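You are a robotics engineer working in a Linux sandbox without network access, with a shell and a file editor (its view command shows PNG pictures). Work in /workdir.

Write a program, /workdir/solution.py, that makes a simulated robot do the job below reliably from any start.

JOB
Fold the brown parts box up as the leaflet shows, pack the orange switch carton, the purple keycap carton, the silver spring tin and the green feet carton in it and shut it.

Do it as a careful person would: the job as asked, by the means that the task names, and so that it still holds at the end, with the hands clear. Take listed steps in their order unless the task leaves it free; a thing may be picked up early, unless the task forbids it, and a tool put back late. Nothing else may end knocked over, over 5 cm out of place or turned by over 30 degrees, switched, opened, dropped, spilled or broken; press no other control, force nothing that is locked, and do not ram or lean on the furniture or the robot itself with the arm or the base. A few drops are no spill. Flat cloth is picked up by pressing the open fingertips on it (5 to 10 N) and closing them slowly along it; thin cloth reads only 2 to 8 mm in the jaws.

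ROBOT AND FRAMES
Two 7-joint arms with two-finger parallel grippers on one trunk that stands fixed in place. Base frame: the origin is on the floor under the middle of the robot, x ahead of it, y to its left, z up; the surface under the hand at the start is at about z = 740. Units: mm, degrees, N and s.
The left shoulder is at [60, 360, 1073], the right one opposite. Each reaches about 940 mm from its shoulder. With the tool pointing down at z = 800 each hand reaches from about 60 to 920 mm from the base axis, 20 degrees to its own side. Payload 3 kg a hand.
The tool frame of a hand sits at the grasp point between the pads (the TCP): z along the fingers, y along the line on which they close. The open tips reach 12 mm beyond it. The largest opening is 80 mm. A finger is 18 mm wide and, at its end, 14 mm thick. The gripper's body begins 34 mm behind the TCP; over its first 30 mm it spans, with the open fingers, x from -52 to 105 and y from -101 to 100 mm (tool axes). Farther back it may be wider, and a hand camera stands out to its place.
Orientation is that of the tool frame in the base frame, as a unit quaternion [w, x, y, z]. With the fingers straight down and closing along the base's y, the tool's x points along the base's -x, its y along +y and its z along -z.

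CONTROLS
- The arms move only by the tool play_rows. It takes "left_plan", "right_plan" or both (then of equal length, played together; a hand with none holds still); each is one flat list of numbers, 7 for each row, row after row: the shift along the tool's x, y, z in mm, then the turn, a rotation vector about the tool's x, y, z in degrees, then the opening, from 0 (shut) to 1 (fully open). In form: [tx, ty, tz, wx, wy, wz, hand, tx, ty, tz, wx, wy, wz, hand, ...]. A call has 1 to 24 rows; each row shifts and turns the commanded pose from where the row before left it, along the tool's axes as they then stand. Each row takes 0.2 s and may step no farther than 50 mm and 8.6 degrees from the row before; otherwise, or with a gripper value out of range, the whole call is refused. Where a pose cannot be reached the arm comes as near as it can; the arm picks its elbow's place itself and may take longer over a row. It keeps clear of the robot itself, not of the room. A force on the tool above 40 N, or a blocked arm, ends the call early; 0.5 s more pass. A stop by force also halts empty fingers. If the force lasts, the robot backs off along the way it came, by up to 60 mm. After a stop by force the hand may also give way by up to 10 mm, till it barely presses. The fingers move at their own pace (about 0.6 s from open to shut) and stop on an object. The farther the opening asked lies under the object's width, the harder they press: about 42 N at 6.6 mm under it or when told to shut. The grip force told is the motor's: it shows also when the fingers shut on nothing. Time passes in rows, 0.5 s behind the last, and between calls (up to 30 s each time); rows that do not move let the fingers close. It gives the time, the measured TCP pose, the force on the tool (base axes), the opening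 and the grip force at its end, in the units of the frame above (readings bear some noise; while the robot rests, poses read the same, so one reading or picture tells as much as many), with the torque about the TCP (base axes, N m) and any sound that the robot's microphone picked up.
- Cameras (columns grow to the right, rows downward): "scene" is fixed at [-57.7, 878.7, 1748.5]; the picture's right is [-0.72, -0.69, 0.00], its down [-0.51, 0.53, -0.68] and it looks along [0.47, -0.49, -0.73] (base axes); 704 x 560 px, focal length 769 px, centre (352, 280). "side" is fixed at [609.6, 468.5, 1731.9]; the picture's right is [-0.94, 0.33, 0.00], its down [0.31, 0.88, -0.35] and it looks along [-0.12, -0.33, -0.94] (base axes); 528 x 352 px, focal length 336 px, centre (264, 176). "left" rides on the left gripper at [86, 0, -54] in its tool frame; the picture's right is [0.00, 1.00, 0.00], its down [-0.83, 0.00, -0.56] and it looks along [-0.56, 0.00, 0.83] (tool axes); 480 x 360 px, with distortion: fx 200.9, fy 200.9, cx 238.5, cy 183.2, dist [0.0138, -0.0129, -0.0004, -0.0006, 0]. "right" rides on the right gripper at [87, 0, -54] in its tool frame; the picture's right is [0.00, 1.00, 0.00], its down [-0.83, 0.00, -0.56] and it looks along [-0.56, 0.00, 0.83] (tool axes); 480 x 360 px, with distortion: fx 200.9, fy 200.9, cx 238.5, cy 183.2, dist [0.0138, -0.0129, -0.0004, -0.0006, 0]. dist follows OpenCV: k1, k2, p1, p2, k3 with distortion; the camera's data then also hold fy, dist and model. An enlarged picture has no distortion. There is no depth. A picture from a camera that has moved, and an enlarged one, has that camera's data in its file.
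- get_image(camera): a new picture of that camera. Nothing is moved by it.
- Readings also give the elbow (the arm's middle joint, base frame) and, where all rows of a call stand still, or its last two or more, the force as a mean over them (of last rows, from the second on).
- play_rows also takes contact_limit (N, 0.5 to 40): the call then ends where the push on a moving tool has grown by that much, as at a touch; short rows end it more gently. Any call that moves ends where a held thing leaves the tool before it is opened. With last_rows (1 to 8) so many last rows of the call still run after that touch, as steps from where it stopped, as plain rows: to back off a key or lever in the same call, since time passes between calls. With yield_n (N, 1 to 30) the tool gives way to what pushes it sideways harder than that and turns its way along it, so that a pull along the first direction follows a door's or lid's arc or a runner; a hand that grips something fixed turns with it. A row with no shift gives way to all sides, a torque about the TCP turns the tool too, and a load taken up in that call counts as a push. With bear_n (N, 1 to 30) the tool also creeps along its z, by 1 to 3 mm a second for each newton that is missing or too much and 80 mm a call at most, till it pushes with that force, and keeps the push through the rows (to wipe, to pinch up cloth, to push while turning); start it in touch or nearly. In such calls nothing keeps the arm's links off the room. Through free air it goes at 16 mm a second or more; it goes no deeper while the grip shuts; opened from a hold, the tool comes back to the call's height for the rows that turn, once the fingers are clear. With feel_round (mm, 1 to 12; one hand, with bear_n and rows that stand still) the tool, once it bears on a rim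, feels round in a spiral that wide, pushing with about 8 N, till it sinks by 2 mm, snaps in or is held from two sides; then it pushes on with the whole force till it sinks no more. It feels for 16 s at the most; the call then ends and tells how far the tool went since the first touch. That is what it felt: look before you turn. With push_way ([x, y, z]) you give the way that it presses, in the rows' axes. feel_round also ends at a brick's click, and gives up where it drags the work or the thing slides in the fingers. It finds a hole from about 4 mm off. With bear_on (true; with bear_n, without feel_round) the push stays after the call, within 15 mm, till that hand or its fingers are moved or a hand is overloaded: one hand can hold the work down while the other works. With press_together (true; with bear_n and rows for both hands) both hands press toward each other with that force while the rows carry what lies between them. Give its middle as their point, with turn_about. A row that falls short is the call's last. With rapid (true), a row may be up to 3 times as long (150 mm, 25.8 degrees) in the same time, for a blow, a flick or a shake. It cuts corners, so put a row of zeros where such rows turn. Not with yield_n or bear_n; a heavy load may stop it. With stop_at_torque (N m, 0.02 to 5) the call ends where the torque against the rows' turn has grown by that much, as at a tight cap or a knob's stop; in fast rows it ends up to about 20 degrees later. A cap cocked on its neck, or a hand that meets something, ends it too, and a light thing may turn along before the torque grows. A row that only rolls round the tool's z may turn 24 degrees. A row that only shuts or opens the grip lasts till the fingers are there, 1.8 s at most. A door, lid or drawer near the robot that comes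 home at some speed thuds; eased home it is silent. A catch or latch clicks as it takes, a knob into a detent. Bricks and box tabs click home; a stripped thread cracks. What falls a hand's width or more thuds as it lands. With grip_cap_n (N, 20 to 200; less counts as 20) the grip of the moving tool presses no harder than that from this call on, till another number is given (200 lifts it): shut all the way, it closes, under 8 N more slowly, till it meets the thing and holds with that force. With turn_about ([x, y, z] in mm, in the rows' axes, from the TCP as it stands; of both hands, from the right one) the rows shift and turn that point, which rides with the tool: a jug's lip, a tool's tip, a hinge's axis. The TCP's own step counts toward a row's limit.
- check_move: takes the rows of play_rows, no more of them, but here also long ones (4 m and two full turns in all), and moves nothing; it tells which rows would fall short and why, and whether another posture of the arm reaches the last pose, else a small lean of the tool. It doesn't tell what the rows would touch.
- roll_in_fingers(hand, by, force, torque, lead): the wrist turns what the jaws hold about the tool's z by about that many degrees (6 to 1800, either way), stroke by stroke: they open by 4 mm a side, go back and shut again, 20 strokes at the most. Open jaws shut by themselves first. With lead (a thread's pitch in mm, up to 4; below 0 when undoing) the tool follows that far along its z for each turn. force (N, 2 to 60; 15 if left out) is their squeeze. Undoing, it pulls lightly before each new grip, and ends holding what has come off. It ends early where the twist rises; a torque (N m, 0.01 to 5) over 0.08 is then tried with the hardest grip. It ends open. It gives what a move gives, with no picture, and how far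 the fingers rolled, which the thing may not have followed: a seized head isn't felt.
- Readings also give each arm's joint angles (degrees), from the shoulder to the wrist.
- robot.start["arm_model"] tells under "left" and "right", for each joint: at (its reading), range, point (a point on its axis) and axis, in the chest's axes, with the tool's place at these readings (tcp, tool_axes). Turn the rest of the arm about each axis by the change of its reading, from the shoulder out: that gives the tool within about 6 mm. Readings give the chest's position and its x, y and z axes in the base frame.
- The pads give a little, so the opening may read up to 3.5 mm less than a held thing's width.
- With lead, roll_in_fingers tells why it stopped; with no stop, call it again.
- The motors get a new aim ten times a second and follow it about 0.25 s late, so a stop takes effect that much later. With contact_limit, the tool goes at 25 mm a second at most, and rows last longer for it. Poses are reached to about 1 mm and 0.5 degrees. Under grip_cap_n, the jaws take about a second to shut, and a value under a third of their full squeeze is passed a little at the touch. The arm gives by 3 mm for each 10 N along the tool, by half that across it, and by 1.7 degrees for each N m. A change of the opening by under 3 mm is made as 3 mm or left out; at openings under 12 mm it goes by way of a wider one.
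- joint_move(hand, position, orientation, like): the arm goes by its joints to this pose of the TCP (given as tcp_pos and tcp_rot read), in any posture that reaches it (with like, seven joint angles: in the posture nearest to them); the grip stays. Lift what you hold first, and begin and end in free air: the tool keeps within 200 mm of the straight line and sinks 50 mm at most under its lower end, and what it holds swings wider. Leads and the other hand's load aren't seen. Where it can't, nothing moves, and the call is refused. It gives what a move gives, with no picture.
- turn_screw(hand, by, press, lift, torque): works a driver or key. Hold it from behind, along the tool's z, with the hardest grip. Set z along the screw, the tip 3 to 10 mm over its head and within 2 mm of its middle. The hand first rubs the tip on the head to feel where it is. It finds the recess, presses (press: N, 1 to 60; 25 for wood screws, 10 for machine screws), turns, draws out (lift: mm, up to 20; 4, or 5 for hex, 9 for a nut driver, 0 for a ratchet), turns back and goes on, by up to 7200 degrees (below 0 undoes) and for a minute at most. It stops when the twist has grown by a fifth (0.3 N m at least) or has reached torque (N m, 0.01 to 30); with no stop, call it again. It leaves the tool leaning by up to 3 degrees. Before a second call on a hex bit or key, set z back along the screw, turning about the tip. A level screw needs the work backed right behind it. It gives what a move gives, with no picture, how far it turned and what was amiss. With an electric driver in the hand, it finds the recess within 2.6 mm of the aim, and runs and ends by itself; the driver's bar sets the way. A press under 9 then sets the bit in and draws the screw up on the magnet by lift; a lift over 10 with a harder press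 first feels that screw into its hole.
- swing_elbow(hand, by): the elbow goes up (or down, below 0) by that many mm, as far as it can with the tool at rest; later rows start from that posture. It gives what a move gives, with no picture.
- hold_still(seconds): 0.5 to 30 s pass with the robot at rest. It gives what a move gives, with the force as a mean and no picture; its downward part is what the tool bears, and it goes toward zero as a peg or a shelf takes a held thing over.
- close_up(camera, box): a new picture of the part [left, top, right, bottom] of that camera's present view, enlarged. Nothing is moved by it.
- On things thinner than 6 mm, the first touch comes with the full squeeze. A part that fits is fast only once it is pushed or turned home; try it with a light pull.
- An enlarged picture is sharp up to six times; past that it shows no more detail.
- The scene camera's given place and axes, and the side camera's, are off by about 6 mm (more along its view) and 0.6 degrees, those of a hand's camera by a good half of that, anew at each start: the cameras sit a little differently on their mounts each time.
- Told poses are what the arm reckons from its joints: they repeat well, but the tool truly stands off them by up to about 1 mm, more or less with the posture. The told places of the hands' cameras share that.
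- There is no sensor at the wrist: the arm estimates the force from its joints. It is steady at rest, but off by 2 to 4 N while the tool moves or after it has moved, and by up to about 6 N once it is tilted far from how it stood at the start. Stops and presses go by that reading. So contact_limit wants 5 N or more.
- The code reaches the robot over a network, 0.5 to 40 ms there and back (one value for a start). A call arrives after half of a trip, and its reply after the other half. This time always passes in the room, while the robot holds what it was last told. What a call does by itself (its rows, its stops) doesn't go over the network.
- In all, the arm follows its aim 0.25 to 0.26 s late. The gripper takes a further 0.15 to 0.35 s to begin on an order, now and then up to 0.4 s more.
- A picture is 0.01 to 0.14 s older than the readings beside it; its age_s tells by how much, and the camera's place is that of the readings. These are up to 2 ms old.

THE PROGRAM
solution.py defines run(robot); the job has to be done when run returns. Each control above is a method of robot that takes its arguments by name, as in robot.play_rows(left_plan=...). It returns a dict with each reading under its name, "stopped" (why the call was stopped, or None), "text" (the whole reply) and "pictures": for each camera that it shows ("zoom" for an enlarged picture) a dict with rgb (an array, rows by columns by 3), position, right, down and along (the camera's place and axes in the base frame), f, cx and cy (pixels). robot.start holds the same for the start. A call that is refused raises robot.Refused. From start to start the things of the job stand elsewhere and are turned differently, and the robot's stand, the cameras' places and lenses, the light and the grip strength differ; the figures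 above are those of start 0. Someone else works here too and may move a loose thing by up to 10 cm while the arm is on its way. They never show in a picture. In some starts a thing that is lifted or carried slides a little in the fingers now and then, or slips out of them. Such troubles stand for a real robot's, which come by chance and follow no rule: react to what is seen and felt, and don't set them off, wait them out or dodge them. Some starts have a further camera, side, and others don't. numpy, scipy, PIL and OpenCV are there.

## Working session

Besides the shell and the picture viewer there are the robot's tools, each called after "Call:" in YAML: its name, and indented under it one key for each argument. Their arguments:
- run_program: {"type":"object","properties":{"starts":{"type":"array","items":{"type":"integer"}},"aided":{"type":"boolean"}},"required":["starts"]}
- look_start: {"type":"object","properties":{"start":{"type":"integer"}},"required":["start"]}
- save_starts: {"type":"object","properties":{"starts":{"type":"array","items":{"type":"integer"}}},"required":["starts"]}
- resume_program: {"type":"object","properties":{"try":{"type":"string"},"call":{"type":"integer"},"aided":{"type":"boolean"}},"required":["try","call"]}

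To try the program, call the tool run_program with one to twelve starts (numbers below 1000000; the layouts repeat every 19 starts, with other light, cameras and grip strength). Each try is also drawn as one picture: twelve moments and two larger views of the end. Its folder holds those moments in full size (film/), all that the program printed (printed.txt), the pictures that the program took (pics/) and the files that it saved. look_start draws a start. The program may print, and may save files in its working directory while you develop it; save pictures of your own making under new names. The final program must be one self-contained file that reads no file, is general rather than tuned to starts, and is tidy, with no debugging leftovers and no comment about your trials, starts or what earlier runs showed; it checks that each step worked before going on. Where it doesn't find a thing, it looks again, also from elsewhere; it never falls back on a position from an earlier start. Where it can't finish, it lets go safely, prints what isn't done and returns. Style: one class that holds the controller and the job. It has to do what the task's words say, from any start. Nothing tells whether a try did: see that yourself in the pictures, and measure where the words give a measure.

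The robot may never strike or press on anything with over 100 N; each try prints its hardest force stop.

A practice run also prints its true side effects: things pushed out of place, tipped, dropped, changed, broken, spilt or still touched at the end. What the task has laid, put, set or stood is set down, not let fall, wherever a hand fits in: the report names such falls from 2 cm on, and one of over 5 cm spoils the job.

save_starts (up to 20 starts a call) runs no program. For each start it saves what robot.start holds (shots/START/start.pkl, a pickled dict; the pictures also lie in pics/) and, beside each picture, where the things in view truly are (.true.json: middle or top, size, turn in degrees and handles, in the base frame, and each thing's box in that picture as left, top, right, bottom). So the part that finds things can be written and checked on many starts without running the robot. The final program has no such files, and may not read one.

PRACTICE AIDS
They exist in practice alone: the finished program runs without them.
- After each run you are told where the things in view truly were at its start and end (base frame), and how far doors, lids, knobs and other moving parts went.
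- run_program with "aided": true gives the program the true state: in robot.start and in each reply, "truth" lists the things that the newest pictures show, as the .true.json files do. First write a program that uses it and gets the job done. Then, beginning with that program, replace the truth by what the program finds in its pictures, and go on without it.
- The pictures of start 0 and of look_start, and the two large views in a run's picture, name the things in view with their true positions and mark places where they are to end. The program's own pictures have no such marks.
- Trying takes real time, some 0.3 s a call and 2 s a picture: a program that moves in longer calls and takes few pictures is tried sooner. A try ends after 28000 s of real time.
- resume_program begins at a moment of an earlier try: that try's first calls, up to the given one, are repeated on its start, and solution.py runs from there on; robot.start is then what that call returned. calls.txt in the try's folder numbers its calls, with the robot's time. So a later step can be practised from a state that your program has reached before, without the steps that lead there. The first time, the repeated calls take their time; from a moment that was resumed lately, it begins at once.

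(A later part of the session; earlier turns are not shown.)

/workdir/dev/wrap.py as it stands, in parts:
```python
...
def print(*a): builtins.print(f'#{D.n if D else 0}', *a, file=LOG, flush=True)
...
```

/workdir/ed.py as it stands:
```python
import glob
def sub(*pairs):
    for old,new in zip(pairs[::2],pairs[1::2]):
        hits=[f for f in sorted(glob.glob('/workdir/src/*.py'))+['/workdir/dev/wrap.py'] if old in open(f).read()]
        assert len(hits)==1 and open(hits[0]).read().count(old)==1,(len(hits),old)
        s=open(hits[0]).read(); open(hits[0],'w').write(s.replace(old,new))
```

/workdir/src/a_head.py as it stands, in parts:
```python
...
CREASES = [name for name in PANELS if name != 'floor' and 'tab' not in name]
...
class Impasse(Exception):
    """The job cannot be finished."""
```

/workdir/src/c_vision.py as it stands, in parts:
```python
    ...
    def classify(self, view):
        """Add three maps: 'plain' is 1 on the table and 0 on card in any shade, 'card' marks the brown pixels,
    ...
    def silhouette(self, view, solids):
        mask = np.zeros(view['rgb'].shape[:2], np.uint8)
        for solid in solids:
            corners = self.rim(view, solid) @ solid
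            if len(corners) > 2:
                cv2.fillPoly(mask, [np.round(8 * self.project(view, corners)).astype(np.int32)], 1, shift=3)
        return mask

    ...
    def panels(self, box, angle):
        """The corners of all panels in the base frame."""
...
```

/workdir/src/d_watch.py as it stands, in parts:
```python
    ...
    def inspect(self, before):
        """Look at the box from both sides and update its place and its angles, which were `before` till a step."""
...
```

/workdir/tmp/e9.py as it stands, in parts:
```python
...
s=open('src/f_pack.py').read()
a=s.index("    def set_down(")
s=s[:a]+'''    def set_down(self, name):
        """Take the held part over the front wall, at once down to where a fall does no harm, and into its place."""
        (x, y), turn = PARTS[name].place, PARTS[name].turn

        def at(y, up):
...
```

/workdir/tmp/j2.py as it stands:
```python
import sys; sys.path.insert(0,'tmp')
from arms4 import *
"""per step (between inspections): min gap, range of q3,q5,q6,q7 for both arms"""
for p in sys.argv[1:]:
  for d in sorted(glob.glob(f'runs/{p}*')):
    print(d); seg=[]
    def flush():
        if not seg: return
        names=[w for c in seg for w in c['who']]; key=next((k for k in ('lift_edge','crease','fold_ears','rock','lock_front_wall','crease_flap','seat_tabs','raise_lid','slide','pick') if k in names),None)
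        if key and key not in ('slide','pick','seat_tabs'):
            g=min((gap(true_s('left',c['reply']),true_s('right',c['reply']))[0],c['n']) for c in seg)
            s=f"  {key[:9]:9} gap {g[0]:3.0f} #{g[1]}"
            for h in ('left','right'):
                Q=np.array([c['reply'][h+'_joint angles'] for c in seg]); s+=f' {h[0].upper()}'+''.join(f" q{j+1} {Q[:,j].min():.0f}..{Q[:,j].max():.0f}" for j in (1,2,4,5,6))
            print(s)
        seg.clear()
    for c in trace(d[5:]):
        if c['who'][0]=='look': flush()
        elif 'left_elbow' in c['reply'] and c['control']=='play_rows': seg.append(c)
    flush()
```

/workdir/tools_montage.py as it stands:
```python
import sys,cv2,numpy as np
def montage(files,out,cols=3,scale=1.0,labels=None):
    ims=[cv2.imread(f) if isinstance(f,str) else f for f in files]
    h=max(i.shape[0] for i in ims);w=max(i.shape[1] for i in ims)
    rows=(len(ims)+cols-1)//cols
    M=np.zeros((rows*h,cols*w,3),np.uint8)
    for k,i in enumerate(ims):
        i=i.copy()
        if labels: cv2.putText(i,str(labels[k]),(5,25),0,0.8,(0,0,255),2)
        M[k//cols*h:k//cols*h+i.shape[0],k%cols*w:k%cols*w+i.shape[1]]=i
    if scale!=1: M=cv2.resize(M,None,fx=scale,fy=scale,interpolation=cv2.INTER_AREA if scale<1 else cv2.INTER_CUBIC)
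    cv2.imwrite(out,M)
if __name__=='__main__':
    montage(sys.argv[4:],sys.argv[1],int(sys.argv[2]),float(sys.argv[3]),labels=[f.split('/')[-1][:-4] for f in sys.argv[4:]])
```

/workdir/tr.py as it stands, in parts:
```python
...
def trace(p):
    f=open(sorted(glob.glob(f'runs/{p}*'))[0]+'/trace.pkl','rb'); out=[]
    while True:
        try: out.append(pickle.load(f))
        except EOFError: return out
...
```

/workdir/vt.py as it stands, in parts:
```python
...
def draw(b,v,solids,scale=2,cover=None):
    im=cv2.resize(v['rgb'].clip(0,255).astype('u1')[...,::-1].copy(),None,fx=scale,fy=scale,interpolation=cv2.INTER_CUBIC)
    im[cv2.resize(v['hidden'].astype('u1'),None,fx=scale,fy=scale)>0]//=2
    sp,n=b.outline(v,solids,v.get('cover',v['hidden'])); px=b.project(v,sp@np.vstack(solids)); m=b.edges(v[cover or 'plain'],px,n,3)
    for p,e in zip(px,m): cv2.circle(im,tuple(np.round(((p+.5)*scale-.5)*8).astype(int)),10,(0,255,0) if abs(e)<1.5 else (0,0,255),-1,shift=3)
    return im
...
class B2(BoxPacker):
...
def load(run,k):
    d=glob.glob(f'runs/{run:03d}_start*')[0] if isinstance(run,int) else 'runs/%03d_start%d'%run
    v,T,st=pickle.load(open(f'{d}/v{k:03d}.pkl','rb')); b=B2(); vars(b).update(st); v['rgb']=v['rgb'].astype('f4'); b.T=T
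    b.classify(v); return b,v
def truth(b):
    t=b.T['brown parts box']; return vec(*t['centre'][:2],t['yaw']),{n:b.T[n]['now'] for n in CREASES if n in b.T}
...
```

```bash
cd /workdir; for d in runs/127_*; do echo "== $d"; cut -c1-200 $d/log.txt | awk '/ftbw/{f=1} f || /:|ERR|lift/' | tr '\n' '|'; echo; done; python3 tmp/j2.py 127_ | cut -c1-200 | grep -v "rock\|lock\|crease_fl\|raise_lid"
```

```text
== runs/127_start3017
#30   lift r rs 270 -60 -35|#35 raise a side: the right forearm leant on something, up to 10 N |#36 while letting go: the left forearm leant on something, up to 12 N |#37 while letting go: the left forearm leant on something, up to 13 N |#38 while letting go: the left forearm leant on something, up to 11 N |#58   lift l rs 90 60 35|#310 v48 ftbw [501,151,-26]  bw=0/43|#333 v52 ftf [501,151,-26]  bw=43/17 lf=58/36|#356 v56 ftf [501,152,-26]  bw=17 lf=60/36|#379 v60 ftf [502,152,-27]  lf=60/48|#396 v64 stbip [455,180,-90] |#440 v68 rtllw [454,180,-91]  llw=91/37|#465 v72 rtllw [455,181,-91]  llw=94/38|#490 v76 rtllw [455,181,-91]  llw=94/31|#515 v80 rtllw [455,181,-91]  llw=94/31|#517 Stopped: could not raise the left lid wing. Not done: fold the lid, pack the orange switch carton, pack the purple keycap carton, pack the silver spring tin, pack the green feet carton, shut the |
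== runs/127_start5002
#30   lift l ls 270 -60 35|#282 v44 ftbw [537,152,-24]  bw=-0/43|#305 v48 ftf [537,154,-24]  bw=42/16 lf=58|#322 v52 stbip [481,181,-90]  bw=16|#366 v56 rtllw [481,182,-90]  llw=91|#410 v60 rtrlw [482,183,-90]  rlw=92|#427 v64 stbip [536,152,-25] |#443 v68 stt [536,152,-25]  wt=87 iw=92|#468   part ora v75  [ 3.2 -1.8 -0.6  0. ] |#481   part pur v80  [ 2.6 -0.1  0.2 -0.3] |#497   part pur v84  [ 3.   0.5  0.  -0. ] |#539   part gre v98  [ 2.7 -0.5 -0.4  0.6] |#555   part gre v102  [ 3.1 -1.1 -0.1 -0. ] |#590 v108 stbip [539,146,-24]  bw=20/88 lid=94 lf=86|#590 The box is folded, packed and shut.|
== runs/127_start5006
#30   lift r rs 90 60 35|#283 v44 ftbw [500,151,-24]  bw=-0/43|#306 v48 ftf [500,152,-23]  bw=43/17 lf=58|#323 v52 stbip [456,181,-90]  bw=17|#367 v56 rtllw [457,183,-90]  llw=91|#411 v60 rtrlw [457,181,-89]  rlw=91|#428 v64 stbip [500,151,-25] |#444 v68 stt [500,151,-24]  wt=89 iw=90|#513 MOVED silver [ 397. -174.  753.] [ 458. -206.  753.] -46.0 0|#513   part sil v90 NONE [-60.6  33.   -0.    0.3] |#513 pack the silver spring tin: the silver spring tin has moved|#610 v114 stbip [499,148,-23]  bw=20/88 lid=95/89 lf=84/90|#610 The box is folded, packed and shut.|
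runs/127_start3017
  lift_edge gap  -2 #37 L q2 -14..41 q3 1..52 q5 15..63 q6 -19..56 q7 -134..-88 R q2 -6..41 q3 8..25 q5 -16..26 q6 29..46 q7 -80..-29
  lift_edge gap  91 #62 L q2 -15..57 q3 21..42 q5 -32..30 q6 32..68 q7 -151..-58 R q2 -12..35 q3 -15..24 q5 -26..30 q6 -14..39 q7 -87..33
  lift_edge gap  76 #144 L q2 -3..31 q3 14..59 q5 -24..21 q6 10..49 q7 -112..23 R q2 -12..49 q3 15..20 q5 -2..29 q6 16..39 q7 -87..-42
  fold_ears gap  16 #168 L q2 -3..29 q3 -18..26 q5 6..40 q6 4..49 q7 -197..-17 R q2 31..38 q3 6..7 q5 15..15 q6 19..23 q7 31..32
  fold_ears gap  37 #212 L q2 12..21 q3 16..18 q5 26..28 q6 14..22 q7 -24..-21 R q2 14..47 q3 -9..30 q5 -27..18 q6 20..40 q7 -111..30
  lift_edge gap  48 #430 L q2 -10..45 q3 13..43 q5 -23..26 q6 25..49 q7 -114..17 R q2 -12..59 q3 13..17 q5 -0..28 q6 30..40 q7 -86..-52
  crease    gap  35 #455 L q2 -10..40 q3 22..30 q5 -14..26 q6 25..49 q7 -114..-82 R q2 -12..59 q3 14..17 q5 0..28 q6 33..40 q7 -86..-52
  crease    gap  35 #480 L q2 -10..41 q3 21..30 q5 -14..26 q6 25..49 q7 -114..-83 R q2 -12..59 q3 14..17 q5 0..28 q6 33..40 q7 -86..-52
  crease    gap  37 #505 L q2 -10..41 q3 22..30 q5 -14..26 q6 25..49 q7 -114..-82 R q2 -12..59 q3 14..17 q5 0..28 q6 33..40 q7 -86..-52
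runs/127_start5002
  lift_edge gap  50 #35 L q2 9..35 q3 9..42 q5 -23..12 q6 4..52 q7 -107..56 R q2 -12..68 q3 3..23 q5 0..30 q6 31..47 q7 -87..-40
  lift_edge gap  44 #98 L q2 -4..35 q3 14..32 q5 4..16 q6 15..56 q7 -135..-88 R q2 24..51 q3 0..29 q5 -12..6 q6 23..44 q7 -63..41
  fold_ears gap  30 #138 L q2 11..37 q3 -9..36 q5 -9..23 q6 11..50 q7 -177..-10 R q2 39..46 q3 5..5 q5 14..14 q6 27..32 q7 27..27
  fold_ears gap  37 #185 L q2 20..28 q3 16..17 q5 16..16 q6 20..26 q7 -12..-12 R q2 25..60 q3 -6..31 q5 -28..15 q6 27..50 q7 -119..27
  lift_edge gap  42 #339 L q2 -5..47 q3 11..40 q5 -19..24 q6 27..48 q7 -112..15 R q2 -12..64 q3 15..20 q5 -2..29 q6 34..44 q7 -87..-53
  lift_edge gap  22 #383 L q2 -4..42 q3 9..25 q5 2..16 q6 24..56 q7 -134..-85 R q2 11..63 q3 -0..26 q5 -12..13 q6 33..50 q7 -65..36
runs/127_start5006
  lift_edge gap  98 #35 L q2 -9..30 q3 -41..35 q5 12..42 q6 6..56 q7 -135..-108 R q2 12..45 q3 -3..27 q5 -29..16 q6 4..38 q7 -70..18
  lift_edge gap  76 #117 L q2 -3..31 q3 14..60 q5 -24..22 q6 9..49 q7 -113..24 R q2 -12..48 q3 15..20 q5 -2..29 q6 17..39 q7 -87..-43
  fold_ears gap  13 #141 L q2 -3..29 q3 -20..22 q5 8..42 q6 4..49 q7 -198..-18 R q2 31..38 q3 7..8 q5 14..15 q6 19..24 q7 30..31
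  fold_ears gap  41 #185 L q2 12..22 q3 25..29 q5 19..22 q6 11..20 q7 -16..-15 R q2 14..48 q3 -9..30 q5 -26..19 q6 20..40 q7 -115..27
  lift_edge gap  46 #340 L q2 -9..45 q3 13..43 q5 -22..25 q6 25..49 q7 -113..17 R q2 -12..60 q3 14..17 q5 -0..28 q6 31..41 q7 -86..-53
  lift_edge gap  25 #384 L q2 -4..39 q3 9..26 q5 3..16 q6 21..55 q7 -135..-86 R q2 7..60 q3 -0..27 q5 -12..15 q6 30..47 q7 -66..37
```

```bash
cd /workdir; cat src/c_vision.py | sed -n 1,200p; cat vt.py; cut -c1-200 runs/127_start3017/log.txt | head -24
```

```text
    # ---------------------------------------------------------------- seeing

    def photograph(self, hand):
        """A picture without distortion, with the parts that the robot hides marked."""
        picture = self.call('get_image', camera=hand)['pictures'][hand]
        K = np.array([[picture['f'], 0, picture['cx']], [0, picture.get('fy', picture['f']), picture['cy']], [0, 0, 1]])
        rgb = np.asarray(picture['rgb'], np.float32)
        maps = cv2.initUndistortRectifyMap(K, np.asarray(picture.get('dist', np.zeros(5)), float), None, K,
                                           rgb.shape[1::-1], cv2.CV_32FC1)
        view = {'hand': hand, 'K': K, 'eye': vec(*picture['position']),
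                'axes': np.array([picture[key] for key in ('right', 'down', 'along')], float),
                'rgb': cv2.remap(rgb, *maps, cv2.INTER_LINEAR, borderMode=cv2.BORDER_REPLICATE)}
        robot = []
        for which in HANDS:
            point, R, opening = self.measured(which)
            parts = gripper(opening)
            if which != hand:
                parts += [block((-55, 110), (-20, 20), (-90, -42)), block((-70, 70), (-70, 90), (-360, -108))]
            robot += [part @ R.T + point for part in parts]
        view['hidden'] = cv2.dilate(self.silhouette(view, robot), np.ones((9, 9), np.uint8)) > 0
        if hand not in self.white:
            self.white[hand] = self.table_colour(view)
        return self.classify(view)

    def classify(self, view):
        """Add three maps: 'plain' is 1 on the table and 0 on card in any shade, 'card' marks the brown pixels,
        'cover' those where no outline can be made out."""
        red, green, blue = np.moveaxis(view['rgb'] / self.white[view['hand']], -1, 0)
        view['plain'] = ((blue - 0.62 * red) / 0.38).astype(np.float32)
        red, green, blue = (cv2.GaussianBlur(c, (0, 0), 0.8) for c in (red, green, blue))
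        warmth = (red - blue) / (red + green + blue + 0.05)
        view['card'] = (warmth > 0.095) & (warmth < 0.33) & (green < red) & (green > blue) & (red > 0.12)
        view['cover'] = view['hidden'] | (np.maximum(red, blue) < 0.4) & ~view['card']
        return view

    def table_colour(self, view):
        spots = block(np.arange(400, 760, 6), np.arange(-350, 560, 6), [TABLE])
        rgb = self.sample(view, view['rgb'], spots)[self.visible(view, spots)]
        warmth = (rgb[:, 0] - rgb[:, 2]) / (rgb.sum(1) + 1)
        grey = (warmth > -0.08) & (warmth < 0.1) & (rgb.min(1) > 60)
        if grey.sum() < 100:
            raise Setback('the table is not in view')
        return np.median(rgb[grey & (warmth <= np.percentile(warmth[grey], 70))], 0)

    def to_camera(self, view, points, mount=None):
        mount = self.mount[view['hand']] if mount is None else mount
        return ((points - view['eye']) @ view['axes'].T - mount[:3]) @ rot(mount[3:])

    def project(self, view, points, mount=None):
        local = self.to_camera(view, points, mount)
        return (local / np.maximum(local[..., 2:], 1e-3)) @ view['K'][:2].T

    @staticmethod
    def lookup(image, pixels, outside=0):
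        """An image's values at pixel coordinates of any shape."""
        flat = np.clip(pixels, -9999, 9999).astype(np.float32).reshape(-1, 2)
        rows = np.resize(flat, (len(flat) // 1000 + 1, 1000, 2))
        values = cv2.remap(image.astype(np.float32), rows, None, cv2.INTER_LINEAR, borderValue=outside)
        return values.reshape(-1, *image.shape[2:])[:len(flat)].reshape(pixels.shape[:-1] + image.shape[2:])

    def sample(self, view, image, points):
        return self.lookup(image, self.project(view, points))

    def visible(self, view, points):
        return self.sample(view, ~view['hidden'], points) > 0.99

    def rim(self, view, solid):
        """The corners of a convex solid's outline in a view, as weights of the solid's own corners."""
        depth = self.to_camera(view, solid)[:, 2] - 15
        own = np.eye(len(solid))
        weights = [*own[depth > 0], *((depth[i] * own[j] - depth[j] * own[i]) / (depth[i] - depth[j])
                                      for i in np.flatnonzero(depth > 0) for j in np.flatnonzero(depth <= 0))]
        if len(weights) < 3:
            return own[:0]
        weights = np.array(weights)
        pixels = self.project(view, weights @ solid).astype(np.float32)
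        return weights[cv2.convexHull(pixels, returnPoints=False).ravel()]

    def silhouette(self, view, solids):
        mask = np.zeros(view['rgb'].shape[:2], np.uint8)
        for solid in solids:
            corners = self.rim(view, solid) @ solid
            if len(corners) > 2:
                cv2.fillPoly(mask, [np.round(8 * self.project(view, corners)).astype(np.int32)], 1, shift=3)
        return mask

    def outline(self, view, solids, cover):
        """Spots along the visible outline of solids, as weights of all their corners, and its normals."""
        starts = np.cumsum([0, *map(len, solids)])
        spots, normals = [np.zeros((0, starts[-1]))], [np.zeros((0, 2))]
        for solid, start in zip(solids, starts):
            rim = self.rim(view, solid)
            pixels = self.project(view, rim @ solid)
            for i in range(len(rim)):
                count = round(np.linalg.norm((rim[i] - rim[i - 1]) @ solid) / 4)
                du, dv = pixels[i] - pixels[i - 1]
                if count and np.hypot(du, dv) > 1:
                    t = (np.arange(count)[:, None] + 0.5) / count
                    spots.append(np.zeros((count, starts[-1])))
                    spots[-1][:, start:start + len(solid)] = rim[i - 1] + (rim[i] - rim[i - 1]) * t
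                    normals.append(np.tile(vec(dv, -du) / np.hypot(du, dv), (count, 1)))
        spots, normals = np.vstack(spots), np.vstack(normals)
        across = self.project(view, spots @ np.vstack(solids))[:, None] + normals[:, None] * vec(-3, 2, 4)[:, None]
        free = (self.lookup(self.silhouette(view, solids), across[:, 1:]) < 0.3).all(1)
        free &= (self.lookup(cover, across, outside=1) < 0.01).all(1)
        return spots[free], normals[free]

    def edges(self, image, pixels, normals, reach):
        """How far along each normal the image steps up from about 0 toward 1; NaN where it does not."""
        offsets = np.arange(-reach - 2.5, reach + 2.6, 0.5)
        line = self.lookup(image, pixels[:, None] + normals[:, None] * offsets[:, None], outside=np.nan)
        inside, outside, slope = line[:, :-10], line[:, 10:], line[:, 7:-3] - line[:, 3:-7]
        offsets = offsets[5:-5]
        good = (outside - inside > 0.3) & (inside < 0.45 * outside)
        merit = np.where(good, np.nan_to_num(slope) * (1 - 0.3 * (offsets / reach) ** 2), 0)
        near = np.abs(offsets - offsets[merit.argmax(1), None]) < 1.1
        weight = np.where(near, np.maximum(np.nan_to_num(slope), 0) ** 3, 0)
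        return np.where(merit.max(1) > 0.12, weight @ offsets / (weight.sum(1) + 1e-9), np.nan)

    def fit(self, views, shape, start, spread, image='plain', reaches=(9, 5, 3, 3), mounts=False):
        """Adjust the values of shape(values), a list of convex solids, till its outline lies on the edges.

        With `mounts` the last twelve values are the errors of the two cameras' mounts.
        Gives the values and, for each view, how many outline spots were found and how many looked for.
        """
        def mount(values, view):
            return values[-12:].reshape(2, 6)[list(HANDS).index(view['hand'])] if mounts else None

        start, spread = np.array(start, float), np.array(spread, float)
        values = start.copy()
        for reach in reaches:
            solids = shape(values)
            trials = [(trial, np.vstack(shape(trial))) for trial in values + 0.05 * np.eye(len(values))]
            slopes, misses, tally = [np.zeros((0, len(values)))], [[]], []
            for view in views:
                spots, normals = self.outline(view, solids, view['cover'])
                pixels = self.project(view, spots @ np.vstack(solids))
                miss = self.edges(view[image], pixels, normals, reach)
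                found = np.isfinite(miss)
                moves = [((self.project(view, spots[found] @ corners, mount(trial, view)) - pixels[found])
                          * normals[found]).sum(1) / 0.05 for trial, corners in trials]
                slopes.append(np.array(moves).T)
                misses.append(miss[found])
                tally.append(((np.abs(miss[found]) < 1.5).sum(), len(miss)))
            slope, miss, change = np.vstack(slopes), np.concatenate(misses), np.zeros(len(values))
            for scale in (reach / 2, reach / 4, reach / 6):
                weight = 0.4 / (1 + ((miss - slope @ change) / scale) ** 2)
                change = np.linalg.solve(slope.T * weight @ slope + np.diag(spread ** -2),
                                         slope.T @ (weight * miss) + (start - values) / spread ** 2)
            values += change
            if mounts:
                self.mount = dict(zip(HANDS, values[-12:].reshape(2, 6).copy()))
        return values, np.array(tally)

    def panels(self, box, angle):
        """The corners of all panels in the base frame."""
        placed = {'floor': (rot(Z, box[2]), vec(*box[:2], TABLE))}
        for name, (parent, crease, azimuth, _) in list(PANELS.items())[1:]:
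            R, origin = placed[parent]
            fold = rot(heading(azimuth - 90), angle.get(name, 0))
            placed[name] = R @ fold, origin + R @ (crease - fold @ crease)
        return [PANELS[name][3] @ R.T + origin for name, (R, origin) in placed.items()]

    def fit_box(self, views, spread=(6, 6, 3), reaches=(9, 5, 3, 3)):
        """The box's place and the angles of its raised panels, with the tally of the fit."""
        raised = [name for name in CREASES if self.angle[name] > 0 and name not in self.locked]

        def shape(values):
            return self.panels(values, {**self.angle, **dict(zip(raised, values[3:]))})

        values, tally = self.fit(views, shape, [*self.box, *(self.angle[name] for name in raised)],
                                 [*spread, *[4] * len(raised)], reaches=reaches)
        return values[:3], dict(zip(raised, np.maximum(values[3:], 0))), tally.sum(0)

    def mismatch(self, views, angle):
        """How many pixels tell against the box having these angles."""
        solids = self.panels(self.box, {**self.angle, **angle})
        return sum(((self.silhouette(view, solids) != view['card']) & ~view['hidden']).sum() for view in views)

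    def search(self, views, masks, shape, near, level, cell, half, turns):
        """The place (x, y, yaw) where the shadows that shape(place) casts from the cameras cover the masks best."""
        xs, ys = np.arange(200, 950, cell), np.arange(-450, 750, cell)
        xs, ys = (np.pad(v, half, 'reflect', reflect_type='odd') for v in (xs, ys))
        spots = block(xs, ys, [level]).reshape(len(xs), len(ys), 3)
        on_table = (spots[..., 0] > self.edge + 15) & (spots[..., 0] < self.leaflet + 10)
        maps = [((2 * self.sample(view, mask, spots) - 1) * self.visible(view, spots) * on_table).astype(np.float32)
                for view, mask in zip(views, masks)]
        best = -np.inf
        for yaw in turns:
            score = 0
            for view, seen in zip(views, maps):
                shadow = np.zeros((2 * half + 1, 2 * half + 1), np.uint8)
                for solid in shape((*near, yaw)):
                    rays = solid - view['eye']
                    cast = (view['eye'] + rays * (level - view['eye'][2]) / rays[:, 2:])[:, :2]
                    corners = np.round((cast - near)[:, ::-1] / cell + half).astype(np.int32)
                    cv2.fillPoly(shadow, [cv2.convexHull(corners)], 1)
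                pattern = 2.0 * shadow - cv2.dilate(shadow, np.ones((half // 5 | 1,) * 2, np.uint8))
                score = score + cv2.matchTemplate(seen, pattern.astype(np.float32), cv2.TM_CCORR)
"""offline vision test helpers"""
import json,glob,pickle,numpy as np,cv2,time
np.set_printoptions(precision=1,suppress=True,linewidth=200)
exec(''.join(open(f).read() for f in sorted(glob.glob('src/*.py'))))
class Fake:
    class Refused(Exception): pass
    def __init__(s,st): s.start=st
    def get_image(s,camera): return s.start
def draw(b,v,solids,scale=2,cover=None):
    im=cv2.resize(v['rgb'].clip(0,255).astype('u1')[...,::-1].copy(),None,fx=scale,fy=scale,interpolation=cv2.INTER_CUBIC)
    im[cv2.resize(v['hidden'].astype('u1'),None,fx=scale,fy=scale)>0]//=2
    sp,n=b.outline(v,solids,v.get('cover',v['hidden'])); px=b.project(v,sp@np.vstack(solids)); m=b.edges(v[cover or 'plain'],px,n,3)
    for p,e in zip(px,m): cv2.circle(im,tuple(np.round(((p+.5)*scale-.5)*8).astype(int)),10,(0,255,0) if abs(e)<1.5 else (0,0,255),-1,shift=3)
    return im
from tools_montage import montage
class B2(BoxPacker):
    def __init__(s): pass
def load(run,k):
    d=glob.glob(f'runs/{run:03d}_start*')[0] if isinstance(run,int) else 'runs/%03d_start%d'%run
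    v,T,st=pickle.load(open(f'{d}/v{k:03d}.pkl','rb')); b=B2(); vars(b).update(st); v['rgb']=v['rgb'].astype('f4'); b.T=T
    b.classify(v); return b,v
def truth(b):
    t=b.T['brown parts box']; return vec(*t['centre'][:2],t['yaw']),{n:b.T[n]['now'] for n in CREASES if n in b.T}
def show(run,ks,cols=2,sc=.75,fit=True):
    ims=[]
    for k in ks:
        b,v=load(run,k)
        if fit: b.box,a,t=b.fit_box([v],(1,1,.3),(5,3,3)); b.angle.update(a)
        ims.append(draw(b,v,b.panels(b.box,b.angle)))
    montage(ims,'tmp/a.png',cols,sc,list(ks))
def crop_part(b,v,solid,sc=5,r=42):
    c=b.project(v,solid.mean(0)).round().astype(int); P=100
    a=draw(b,v,[solid],sc,'ground'); a=cv2.copyMakeBorder(a,*[P*sc]*4,0)[(c[1]+P-r)*sc:(c[1]+P+r)*sc,(c[0]+P-r)*sc:(c[0]+P+r)*sc]
    g=cv2.resize((255*v['ground']).clip(0,255).astype('u1'),None,fx=sc,fy=sc,interpolation=0); g=cv2.copyMakeBorder(g,*[P*sc]*4,0)[(c[1]+P-r)*sc:(c[1]+P+r)*sc,(c[0]+P-r)*sc:(c[0]+P+r)*sc]
    return np.hstack([a,cv2.cvtColor(g,cv2.COLOR_GRAY2BGR)])
_fit=BoxPacker.fit
def fit(s,*a,**k):
    r=_fit(s,*a,**k); s.last_fit=r[0]; return r
BoxPacker.fit=fit
#18 v8 survey [456,41,-16] 
#18 table 245.0 785.0 -100 [ 510. -260.]
#30   lift r rs 270 -60 -35
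#35 KEY [('the right forearm leant on something, up to 10 N', '')]
#35 raise a side: the right forearm leant on something, up to 10 N 
#36 KEY [('the left forearm leant on something, up to 12 N', '')]
#36 while letting go: the left forearm leant on something, up to 12 N 
#37 KEY [('the left forearm leant on something, up to 13 N', '')]
#37 while letting go: the left forearm leant on something, up to 13 N 
#38 KEY [('the left forearm leant on something, up to 11 N', '')]
#38 while letting go: the left forearm leant on something, up to 11 N 
#46 v12 ras [455,41,-16]  rs=14
#58   lift l rs 90 60 35
#92 v16 ras [454,43,-16]  rs=82
#109 v20 stbip [491,201,-91] 
#154 v24 rtls [492,202,-91]  ls=82
#189 v28 ftlei [492,202,-91]  lfe=85 lbe=86
#224 v32 ftrei [492,203,-92]  rfe=85 rbe=85
#240 v36 stfw [493,204,-92]  fw=0/31
#260 HEARD click, click
#262   OFF r press_tabs [ 0.9  1.4 14.6] 0.8
#274 v40 ltfw [493,205,-92]  fw=30/90 wt=81 iw=98 ls=89 rs=89
#291 v44 stbip [501,150,-26]  fw=90
#310 v48 ftbw [501,151,-26]  bw=0/43
```

```bash
cd /workdir; cat > tmp/q1.py <<'EOF'
from vt import *
ims=[]
for k in (67,68):
    b,v=load((127,3017),k); box,a=truth(b); print(box,b.box,{n:(round(a.get(n,-1)),round(b.angle[n])) for n in ('back wall','lid','lid flap','left lid wing','right lid wing')})
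    ims.append(draw(b,v,b.panels(b.box,b.angle)))
    ims.append(cv2.resize(np.dstack([v['card']*255,v['hidden']*120,v['card']*255]).astype('u1'),None,fx=2,fy=2,interpolation=0))
montage(ims,'tmp/a.png',2,.75,[67,67,68,68])
EOF
PYTHONPATH=$PYTHONPATH:. python3 tmp/q1.py
```

```text
[455. 180. -90.] [455.2 179.9 -90.5] {'back wall': (18, 15), 'lid': (-1, 0), 'lid flap': (60, 60), 'left lid wing': (91, 90), 'right lid wing': (0, 0)}
[455. 180. -90.] [455.2 179.9 -90.5] {'back wall': (18, 15), 'lid': (-1, 0), 'lid flap': (60, 60), 'left lid wing': (91, 90), 'right lid wing': (0, 0)}
```

View /workdir/tmp/a.png

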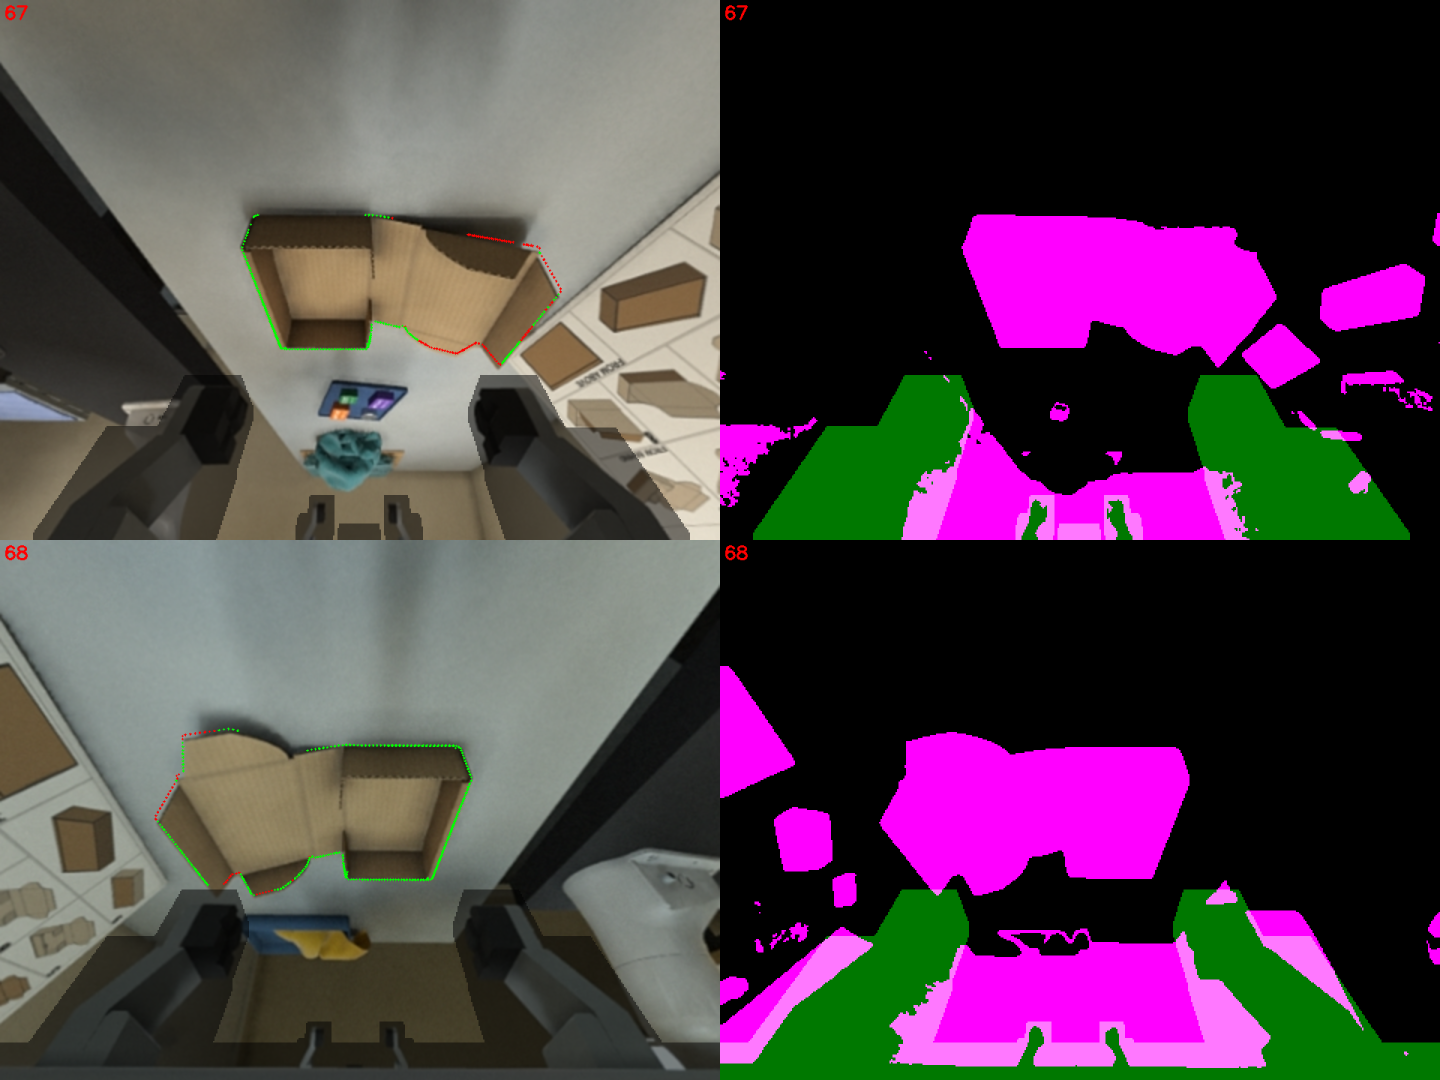

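```bash
cd /workdir; cat > tmp/q2.py <<'EOF'
from vt import *
b,v=load((127,3017),67)
rgb=v['rgb']/b.white['left']; print(b.white)
r,g,bl=[cv2.GaussianBlur(c,(0,0),.8) for c in np.moveaxis(rgb,-1,0)]; w=(r-bl)/(r+g+bl+.05)
for x in (200,300,335):
    print(x,[(y,round(float(r[y,x]),2),round(float(w[y,x]),2)) for y in range(134,176,3)])
im=cv2.resize(v['rgb'][120:260,150:390].clip(0,255).astype('u1')[...,::-1].copy(),None,fx=3,fy=3,interpolation=cv2.INTER_CUBIC)
im=(255*(im/255.)**.6).astype('u1')
ww=cv2.applyColorMap(cv2.resize((w[120:260,150:390]*900).clip(0,255).astype('u1'),None,fx=3,fy=3,interpolation=0),cv2.COLORMAP_JET)
cv2.imwrite('tmp/a.png',np.hstack([im,ww]))
EOF
PYTHONPATH=$PYTHONPATH:. python3 tmp/q2.py; ls tmp/*.py | tr '\n' ' '; ls -d runs/1[12]* | sed 's/runs.//' | cut -c1-3 | uniq -c | tr '\n' ' '
```

```text
{'left': array([180.9, 183.6, 175.5], dtype=float32), 'right': array([130.4, 141.3, 136.7], dtype=float32)}
200 [(134, 0.57, 0.02), (137, 0.49, 0.02), (140, 0.32, 0.03), (143, 0.24, 0.09), (146, 0.22, 0.21), (149, 0.27, 0.21), (152, 0.29, 0.21), (155, 0.31, 0.2), (158, 0.31, 0.21), (161, 0.33, 0.2), (164, 0.42, 0.2), (167, 0.86, 0.16), (170, 0.84, 0.17), (173, 0.84, 0.17)]
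300 [(134, 0.74, 0.01), (137, 0.71, 0.02), (140, 0.65, 0.02), (143, 0.52, 0.02), (146, 0.27, 0.04), (149, 0.19, 0.05), (152, 0.14, 0.1), (155, 0.18, 0.18), (158, 0.34, 0.19), (161, 0.36, 0.21), (164, 0.37, 0.2), (167, 0.38, 0.2), (170, 0.4, 0.2), (173, 0.75, 0.15)]
335 [(134, 0.78, 0.02), (137, 0.74, 0.02), (140, 0.67, 0.03), (143, 0.6, 0.03), (146, 0.39, 0.05), (149, 0.31, 0.09), (152, 0.26, 0.1), (155, 0.26, 0.11), (158, 0.26, 0.1), (161, 0.26, 0.12), (164, 0.34, 0.19), (167, 0.37, 0.21), (170, 0.38, 0.21), (173, 0.37, 0.21)]
```

View /workdir/tmp/a.png

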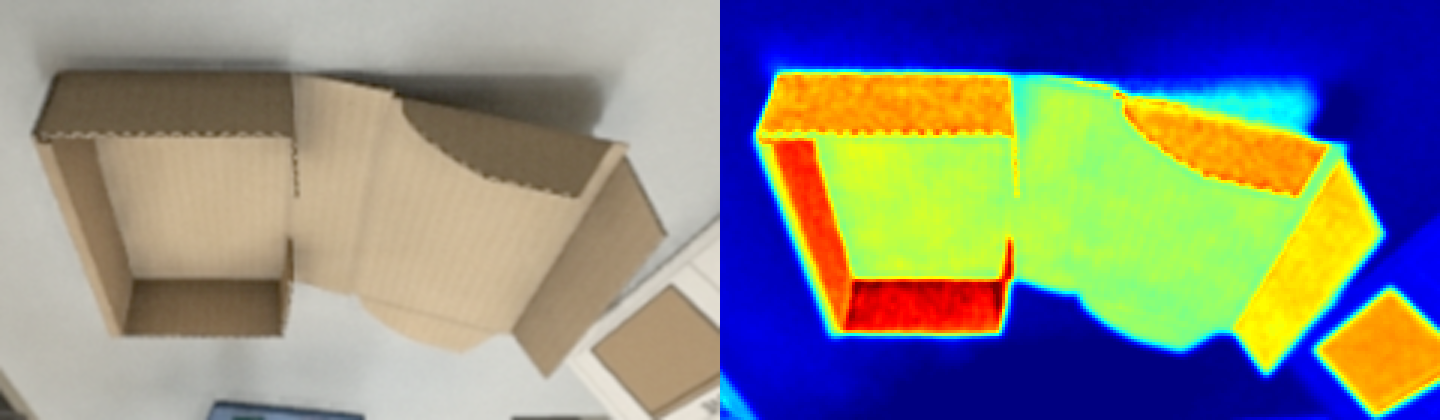

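```bash
cd /workdir; cat > tmp/q3.py <<'EOF'
from vt import *
import sys,os
from tr import trace
def cases(prefixes):
    """inspections: (run, k of first view, before-state file)"""
    for d in sorted(sum((glob.glob(f'runs/{p}*') for p in prefixes),[])):
        if not os.path.exists(d+'/trace.pkl'): continue
        tr=list(trace(d[5:])); k=0; S=sorted(int(os.path.basename(f)[1:-4]) for f in glob.glob(d+'/s[0-9]*.pkl'))
        for i,c in enumerate(tr):
            if c['control']=='get_image':
                k+=1
                if c['args']['camera']=='left' and 'inspect' in c['who']+tr[i-1]['who'] and tr[i-1]['who'][0]=='look':
                    a=[s for s in S if s<c['n']]; z=[s for s in S if s>c['n']]
                    if a and z and z[0]-c['n']<5: yield d,k,a[-1],z[0]
def ld(d,k):
    v,T,st=pickle.load(open(f'{d}/v{k:03d}.pkl','rb')); b=B2(); vars(b).update(st); v['rgb']=v['rgb'].astype('f4'); b.T=T
    return b,b.classify(v)
if __name__=='__main__':
    C=list(cases(sys.argv[1:])); print(len(C)); pickle.dump(C,open('tmp/cases.pkl','wb'))
    bins=[.12,.2,.3,.4,.5,.6,.7,.85,1,2]; IN=[];OUT=[]
    for d,k,a,z in C:
        st=pickle.load(open(f'{d}/s{z}.pkl','rb'))
        for kk in (k,k+1):
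            b,v=ld(d,kk); box,tr_=truth(b)
            if any(abs(tr_[n]-st['angle'][n])>12 for n in tr_ if n in('lid flap','left lid wing','right lid wing')) or st['packed']: continue
            m=b.silhouette(v,b.panels(st['box'],st['angle']))
            r,g,bl=[cv2.GaussianBlur(c,(0,0),.8) for c in np.moveaxis(v['rgb']/b.white[v['hand']],-1,0)]; w=(r-bl)/(r+g+bl+.05)
            i=(cv2.erode(m,np.ones((9,9)))>0)&~v['hidden']; o=(cv2.dilate(m,np.ones((41,41)))>0)&~(cv2.dilate(m,np.ones((9,9)))>0)&~v['hidden']
            IN.append([np.percentile(w[i&(r>=x)&(r<y)],10) if (i&(r>=x)&(r<y)).sum()>150 else np.nan for x,y in zip(bins,bins[1:])])
            OUT.append([np.percentile(w[o&(r>=x)&(r<y)],80) if (o&(r>=x)&(r<y)).sum()>150 else np.nan for x,y in zip(bins,bins[1:])])
    np.set_printoptions(precision=3); print(bins,len(IN))
    for q in (0,1,5,50): print('in ',q,np.nanpercentile(IN,q,axis=0))
    for q in (50,90,97): print('out',q,np.nanpercentile(OUT,q,axis=0))
EOF
time PYTHONPATH=$PYTHONPATH:. python3 tmp/q3.py 106 107 108 109 11 12 2>&1 | grep -v Warn; ls -d runs/10* | sed 's/runs.//' | cut -c1-3 | uniq -c | tr '\n' ' '; nproc
```

```text
  return fnb._ureduce(a,
380
[0.12, 0.2, 0.3, 0.4, 0.5, 0.6, 0.7, 0.85, 1, 2] 574
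in  0 [  nan 0.173 0.161 0.158 0.13  0.101 0.106 0.096 0.11 ]
in  1 [  nan 0.176 0.163 0.161 0.138 0.115 0.116 0.107 0.125]
in  5 [  nan 0.179 0.169 0.165 0.145 0.125 0.123 0.125 0.128]
in  50 [  nan 0.2   0.187 0.179 0.167 0.146 0.14  0.14  0.139]
out 50 [0.06  0.036 0.057 0.059 0.039 0.028 0.02  0.015 0.009]
out 90 [0.122 0.117 0.164 0.17  0.108 0.088 0.043 0.026 0.02 ]
out 97 [0.177 0.139 0.319 0.179 0.17  0.1   0.093 0.03  0.036]
      1 100       1 101      10 102       1 103      10 104      10 105       2 106       1 107       1 108       1 109 2
real	0m9.642s
user	0m8.510s
sys	0m0.706s
```

```bash
cd /workdir; cat > tmp/q4.py <<'EOF'
from vt import *
import sys; sys.path.insert(0,'tmp')
from q3 import ld,cases
from multiprocessing import Pool
cv2.setNumThreads(1)
def one(c):
    d,k,a,z=c
    _,v0=ld(d,k); b,v1=ld(d,k+1); before=pickle.load(open(f'{d}/s{a}.pkl','rb'))['angle']
    worked=[n for n in CREASES if n not in b.locked and b.angle[n]!=before[n]]
    if not worked: return None
    n=[0]; M=[]
    def look(**h):
        n[0]+=1
        if n[0]>1: raise Impasse('again')
        return [v0,v1]
    rb=b.read_box
    def read_box(*a): r=rb(*a); M.append(round(r[0])); return r
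    b.look=look; b.settle_arms=lambda:None; b.read_box=read_box
    try: b.inspect(before)
    except Impasse: pass
    box,t=truth(b)
    return d[5:],k,M,{w:(round(t.get(w,np.nan)),round(b.angle[w])) for w in worked},np.abs(b.box-box)[:2].max()
if __name__=='__main__':
    C=list(cases(sys.argv[2:]))
    with Pool(2) as p: R=[r for r in p.map(one,C,4) if r]
    pickle.dump(R,open(f'tmp/reg_{sys.argv[1]}.pkl','wb')); print(len(R))
    E={}
    for d,k,M,a,e in R:
        bad={n:x for n,x in a.items() if abs(x[0]-x[1])>7 and not (x[0]==0 and 'wall' in n)}
        if bad or len(M)>1 or M[-1]<40: print(d,k,M,bad,round(e,1))
        for n,x in a.items(): E.setdefault(n.replace('left ','').replace('right ',''),[]).append(x[1]-x[0])
    for n,e in E.items(): print(n,len(e),np.nanpercentile(e,(0,5,50,95,100)))
EOF
export OMP_NUM_THREADS=1; time PYTHONPATH=$PYTHONPATH:. python3 tmp/q4.py old 104 106 107 108 109 11 12 2>&1 | cut -c1-170 | tail -45
python3 - <<'EOF'
from ed import sub
sub('''        view['card'] = (warmth > 0.095) & (warmth < 0.33) & (green < red) & (green > blue) & (red > 0.12)
''','''        shadow = np.interp(red, (0.35, 0.65), (0.14, 0.085))  # the card's glow warms the shadows on the table
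        view['card'] = (warmth > shadow) & (warmth < 0.33) & (green < red) & (green > blue) & (red > 0.12)
''')
EOF
```

```text
121_start5000 111 [190] {'back wall': (20, 87)} 0.7
121_start5001 47 [95] {'back wall': (43, 17)} 0.2
121_start5001 113 [204] {'back wall': (20, 88)} 0.3
121_start5002 47 [88] {'back wall': (42, 17)} 1.7
121_start5003 43 [38] {} 1.0
121_start5003 47 [109] {'back wall': (42, 17)} 0.8
121_start5004 47 [121] {'back wall': (43, 17)} 0.5
121_start5004 107 [196] {'back wall': (20, 88)} 1.1
121_start5005 47 [118] {'back wall': (42, 17)} 0.7
121_start5005 107 [173] {'back wall': (19, 89)} 0.6
121_start5006 51 [104] {'back wall': (43, 16)} 0.1
121_start5006 117 [184] {'back wall': (19, 88)} 1.3
121_start5007 47 [103] {'back wall': (43, 16)} 1.0
121_start5007 107 [207] {'back wall': (20, 88)} 1.3
121_start5008 11 [151] {'right side': (0, 82)} 0.5
121_start5008 47 [105] {'back wall': (43, 16)} 0.3
121_start5008 55 [124] {'left lid wing': (91, 52)} 0.7
121_start5008 113 [170] {'back wall': (19, 88)} 0.5
121_start5009 11 [164] {'left side': (0, 82)} 1.0
121_start5009 47 [113] {'back wall': (43, 17)} 1.2
121_start5009 107 [203] {'back wall': (20, 88)} 1.4
126_start3017 15 [159] {'left side': (0, 81)} 1.2
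126_start5002 47 [76] {'back wall': (43, 16)} 1.1
126_start5002 107 [174] {'back wall': (20, 89)} 1.4
126_start5003 47 [97] {'back wall': (43, 17)} 0.9
126_start5003 107 [182] {'back wall': (21, 88)} 0.9
127_start3017 51 [100] {'back wall': (43, 17), 'lid flap': (58, 36)} 0.4
127_start3017 55 [112] {'lid flap': (60, 36)} 0.4
127_start3017 59 [114] {'lid flap': (60, 48)} 0.5
127_start3017 67 [131] {'left lid wing': (91, 37)} 0.9
127_start3017 71 [134] {'left lid wing': (94, 38)} 0.2
127_start3017 75 [144] {'left lid wing': (94, 31)} 0.1
127_start3017 79 [129] {'left lid wing': (94, 31)} 0.4
127_start5002 47 [74] {'back wall': (42, 16)} 2.0
127_start5002 107 [175] {'back wall': (20, 88)} 1.7
127_start5006 47 [138] {'back wall': (43, 17)} 0.7
127_start5006 113 [187] {'back wall': (20, 87)} 1.1
side 66 [-1.  0.  3. 82. 83.]
front ear 60 [-1.  0.  2.  3.  3.]
back ear 60 [-2. -1.  0.  2.  3.]
front wall 37 [-1.  0. 29. 32. 32.]
lid wing 62 [-63.  -53.2   3.    6.    7. ]
back wall 71 [-27.  -26.5  43.   80.5  82. ]
lid 36 [-6.  -6.  -5.   2.5  4. ]
lid flap 56 [-24.   -6.8   1.5   6.    6. ]
real	0m57.702s
user	1m49.782s
sys	0m1.135s
```

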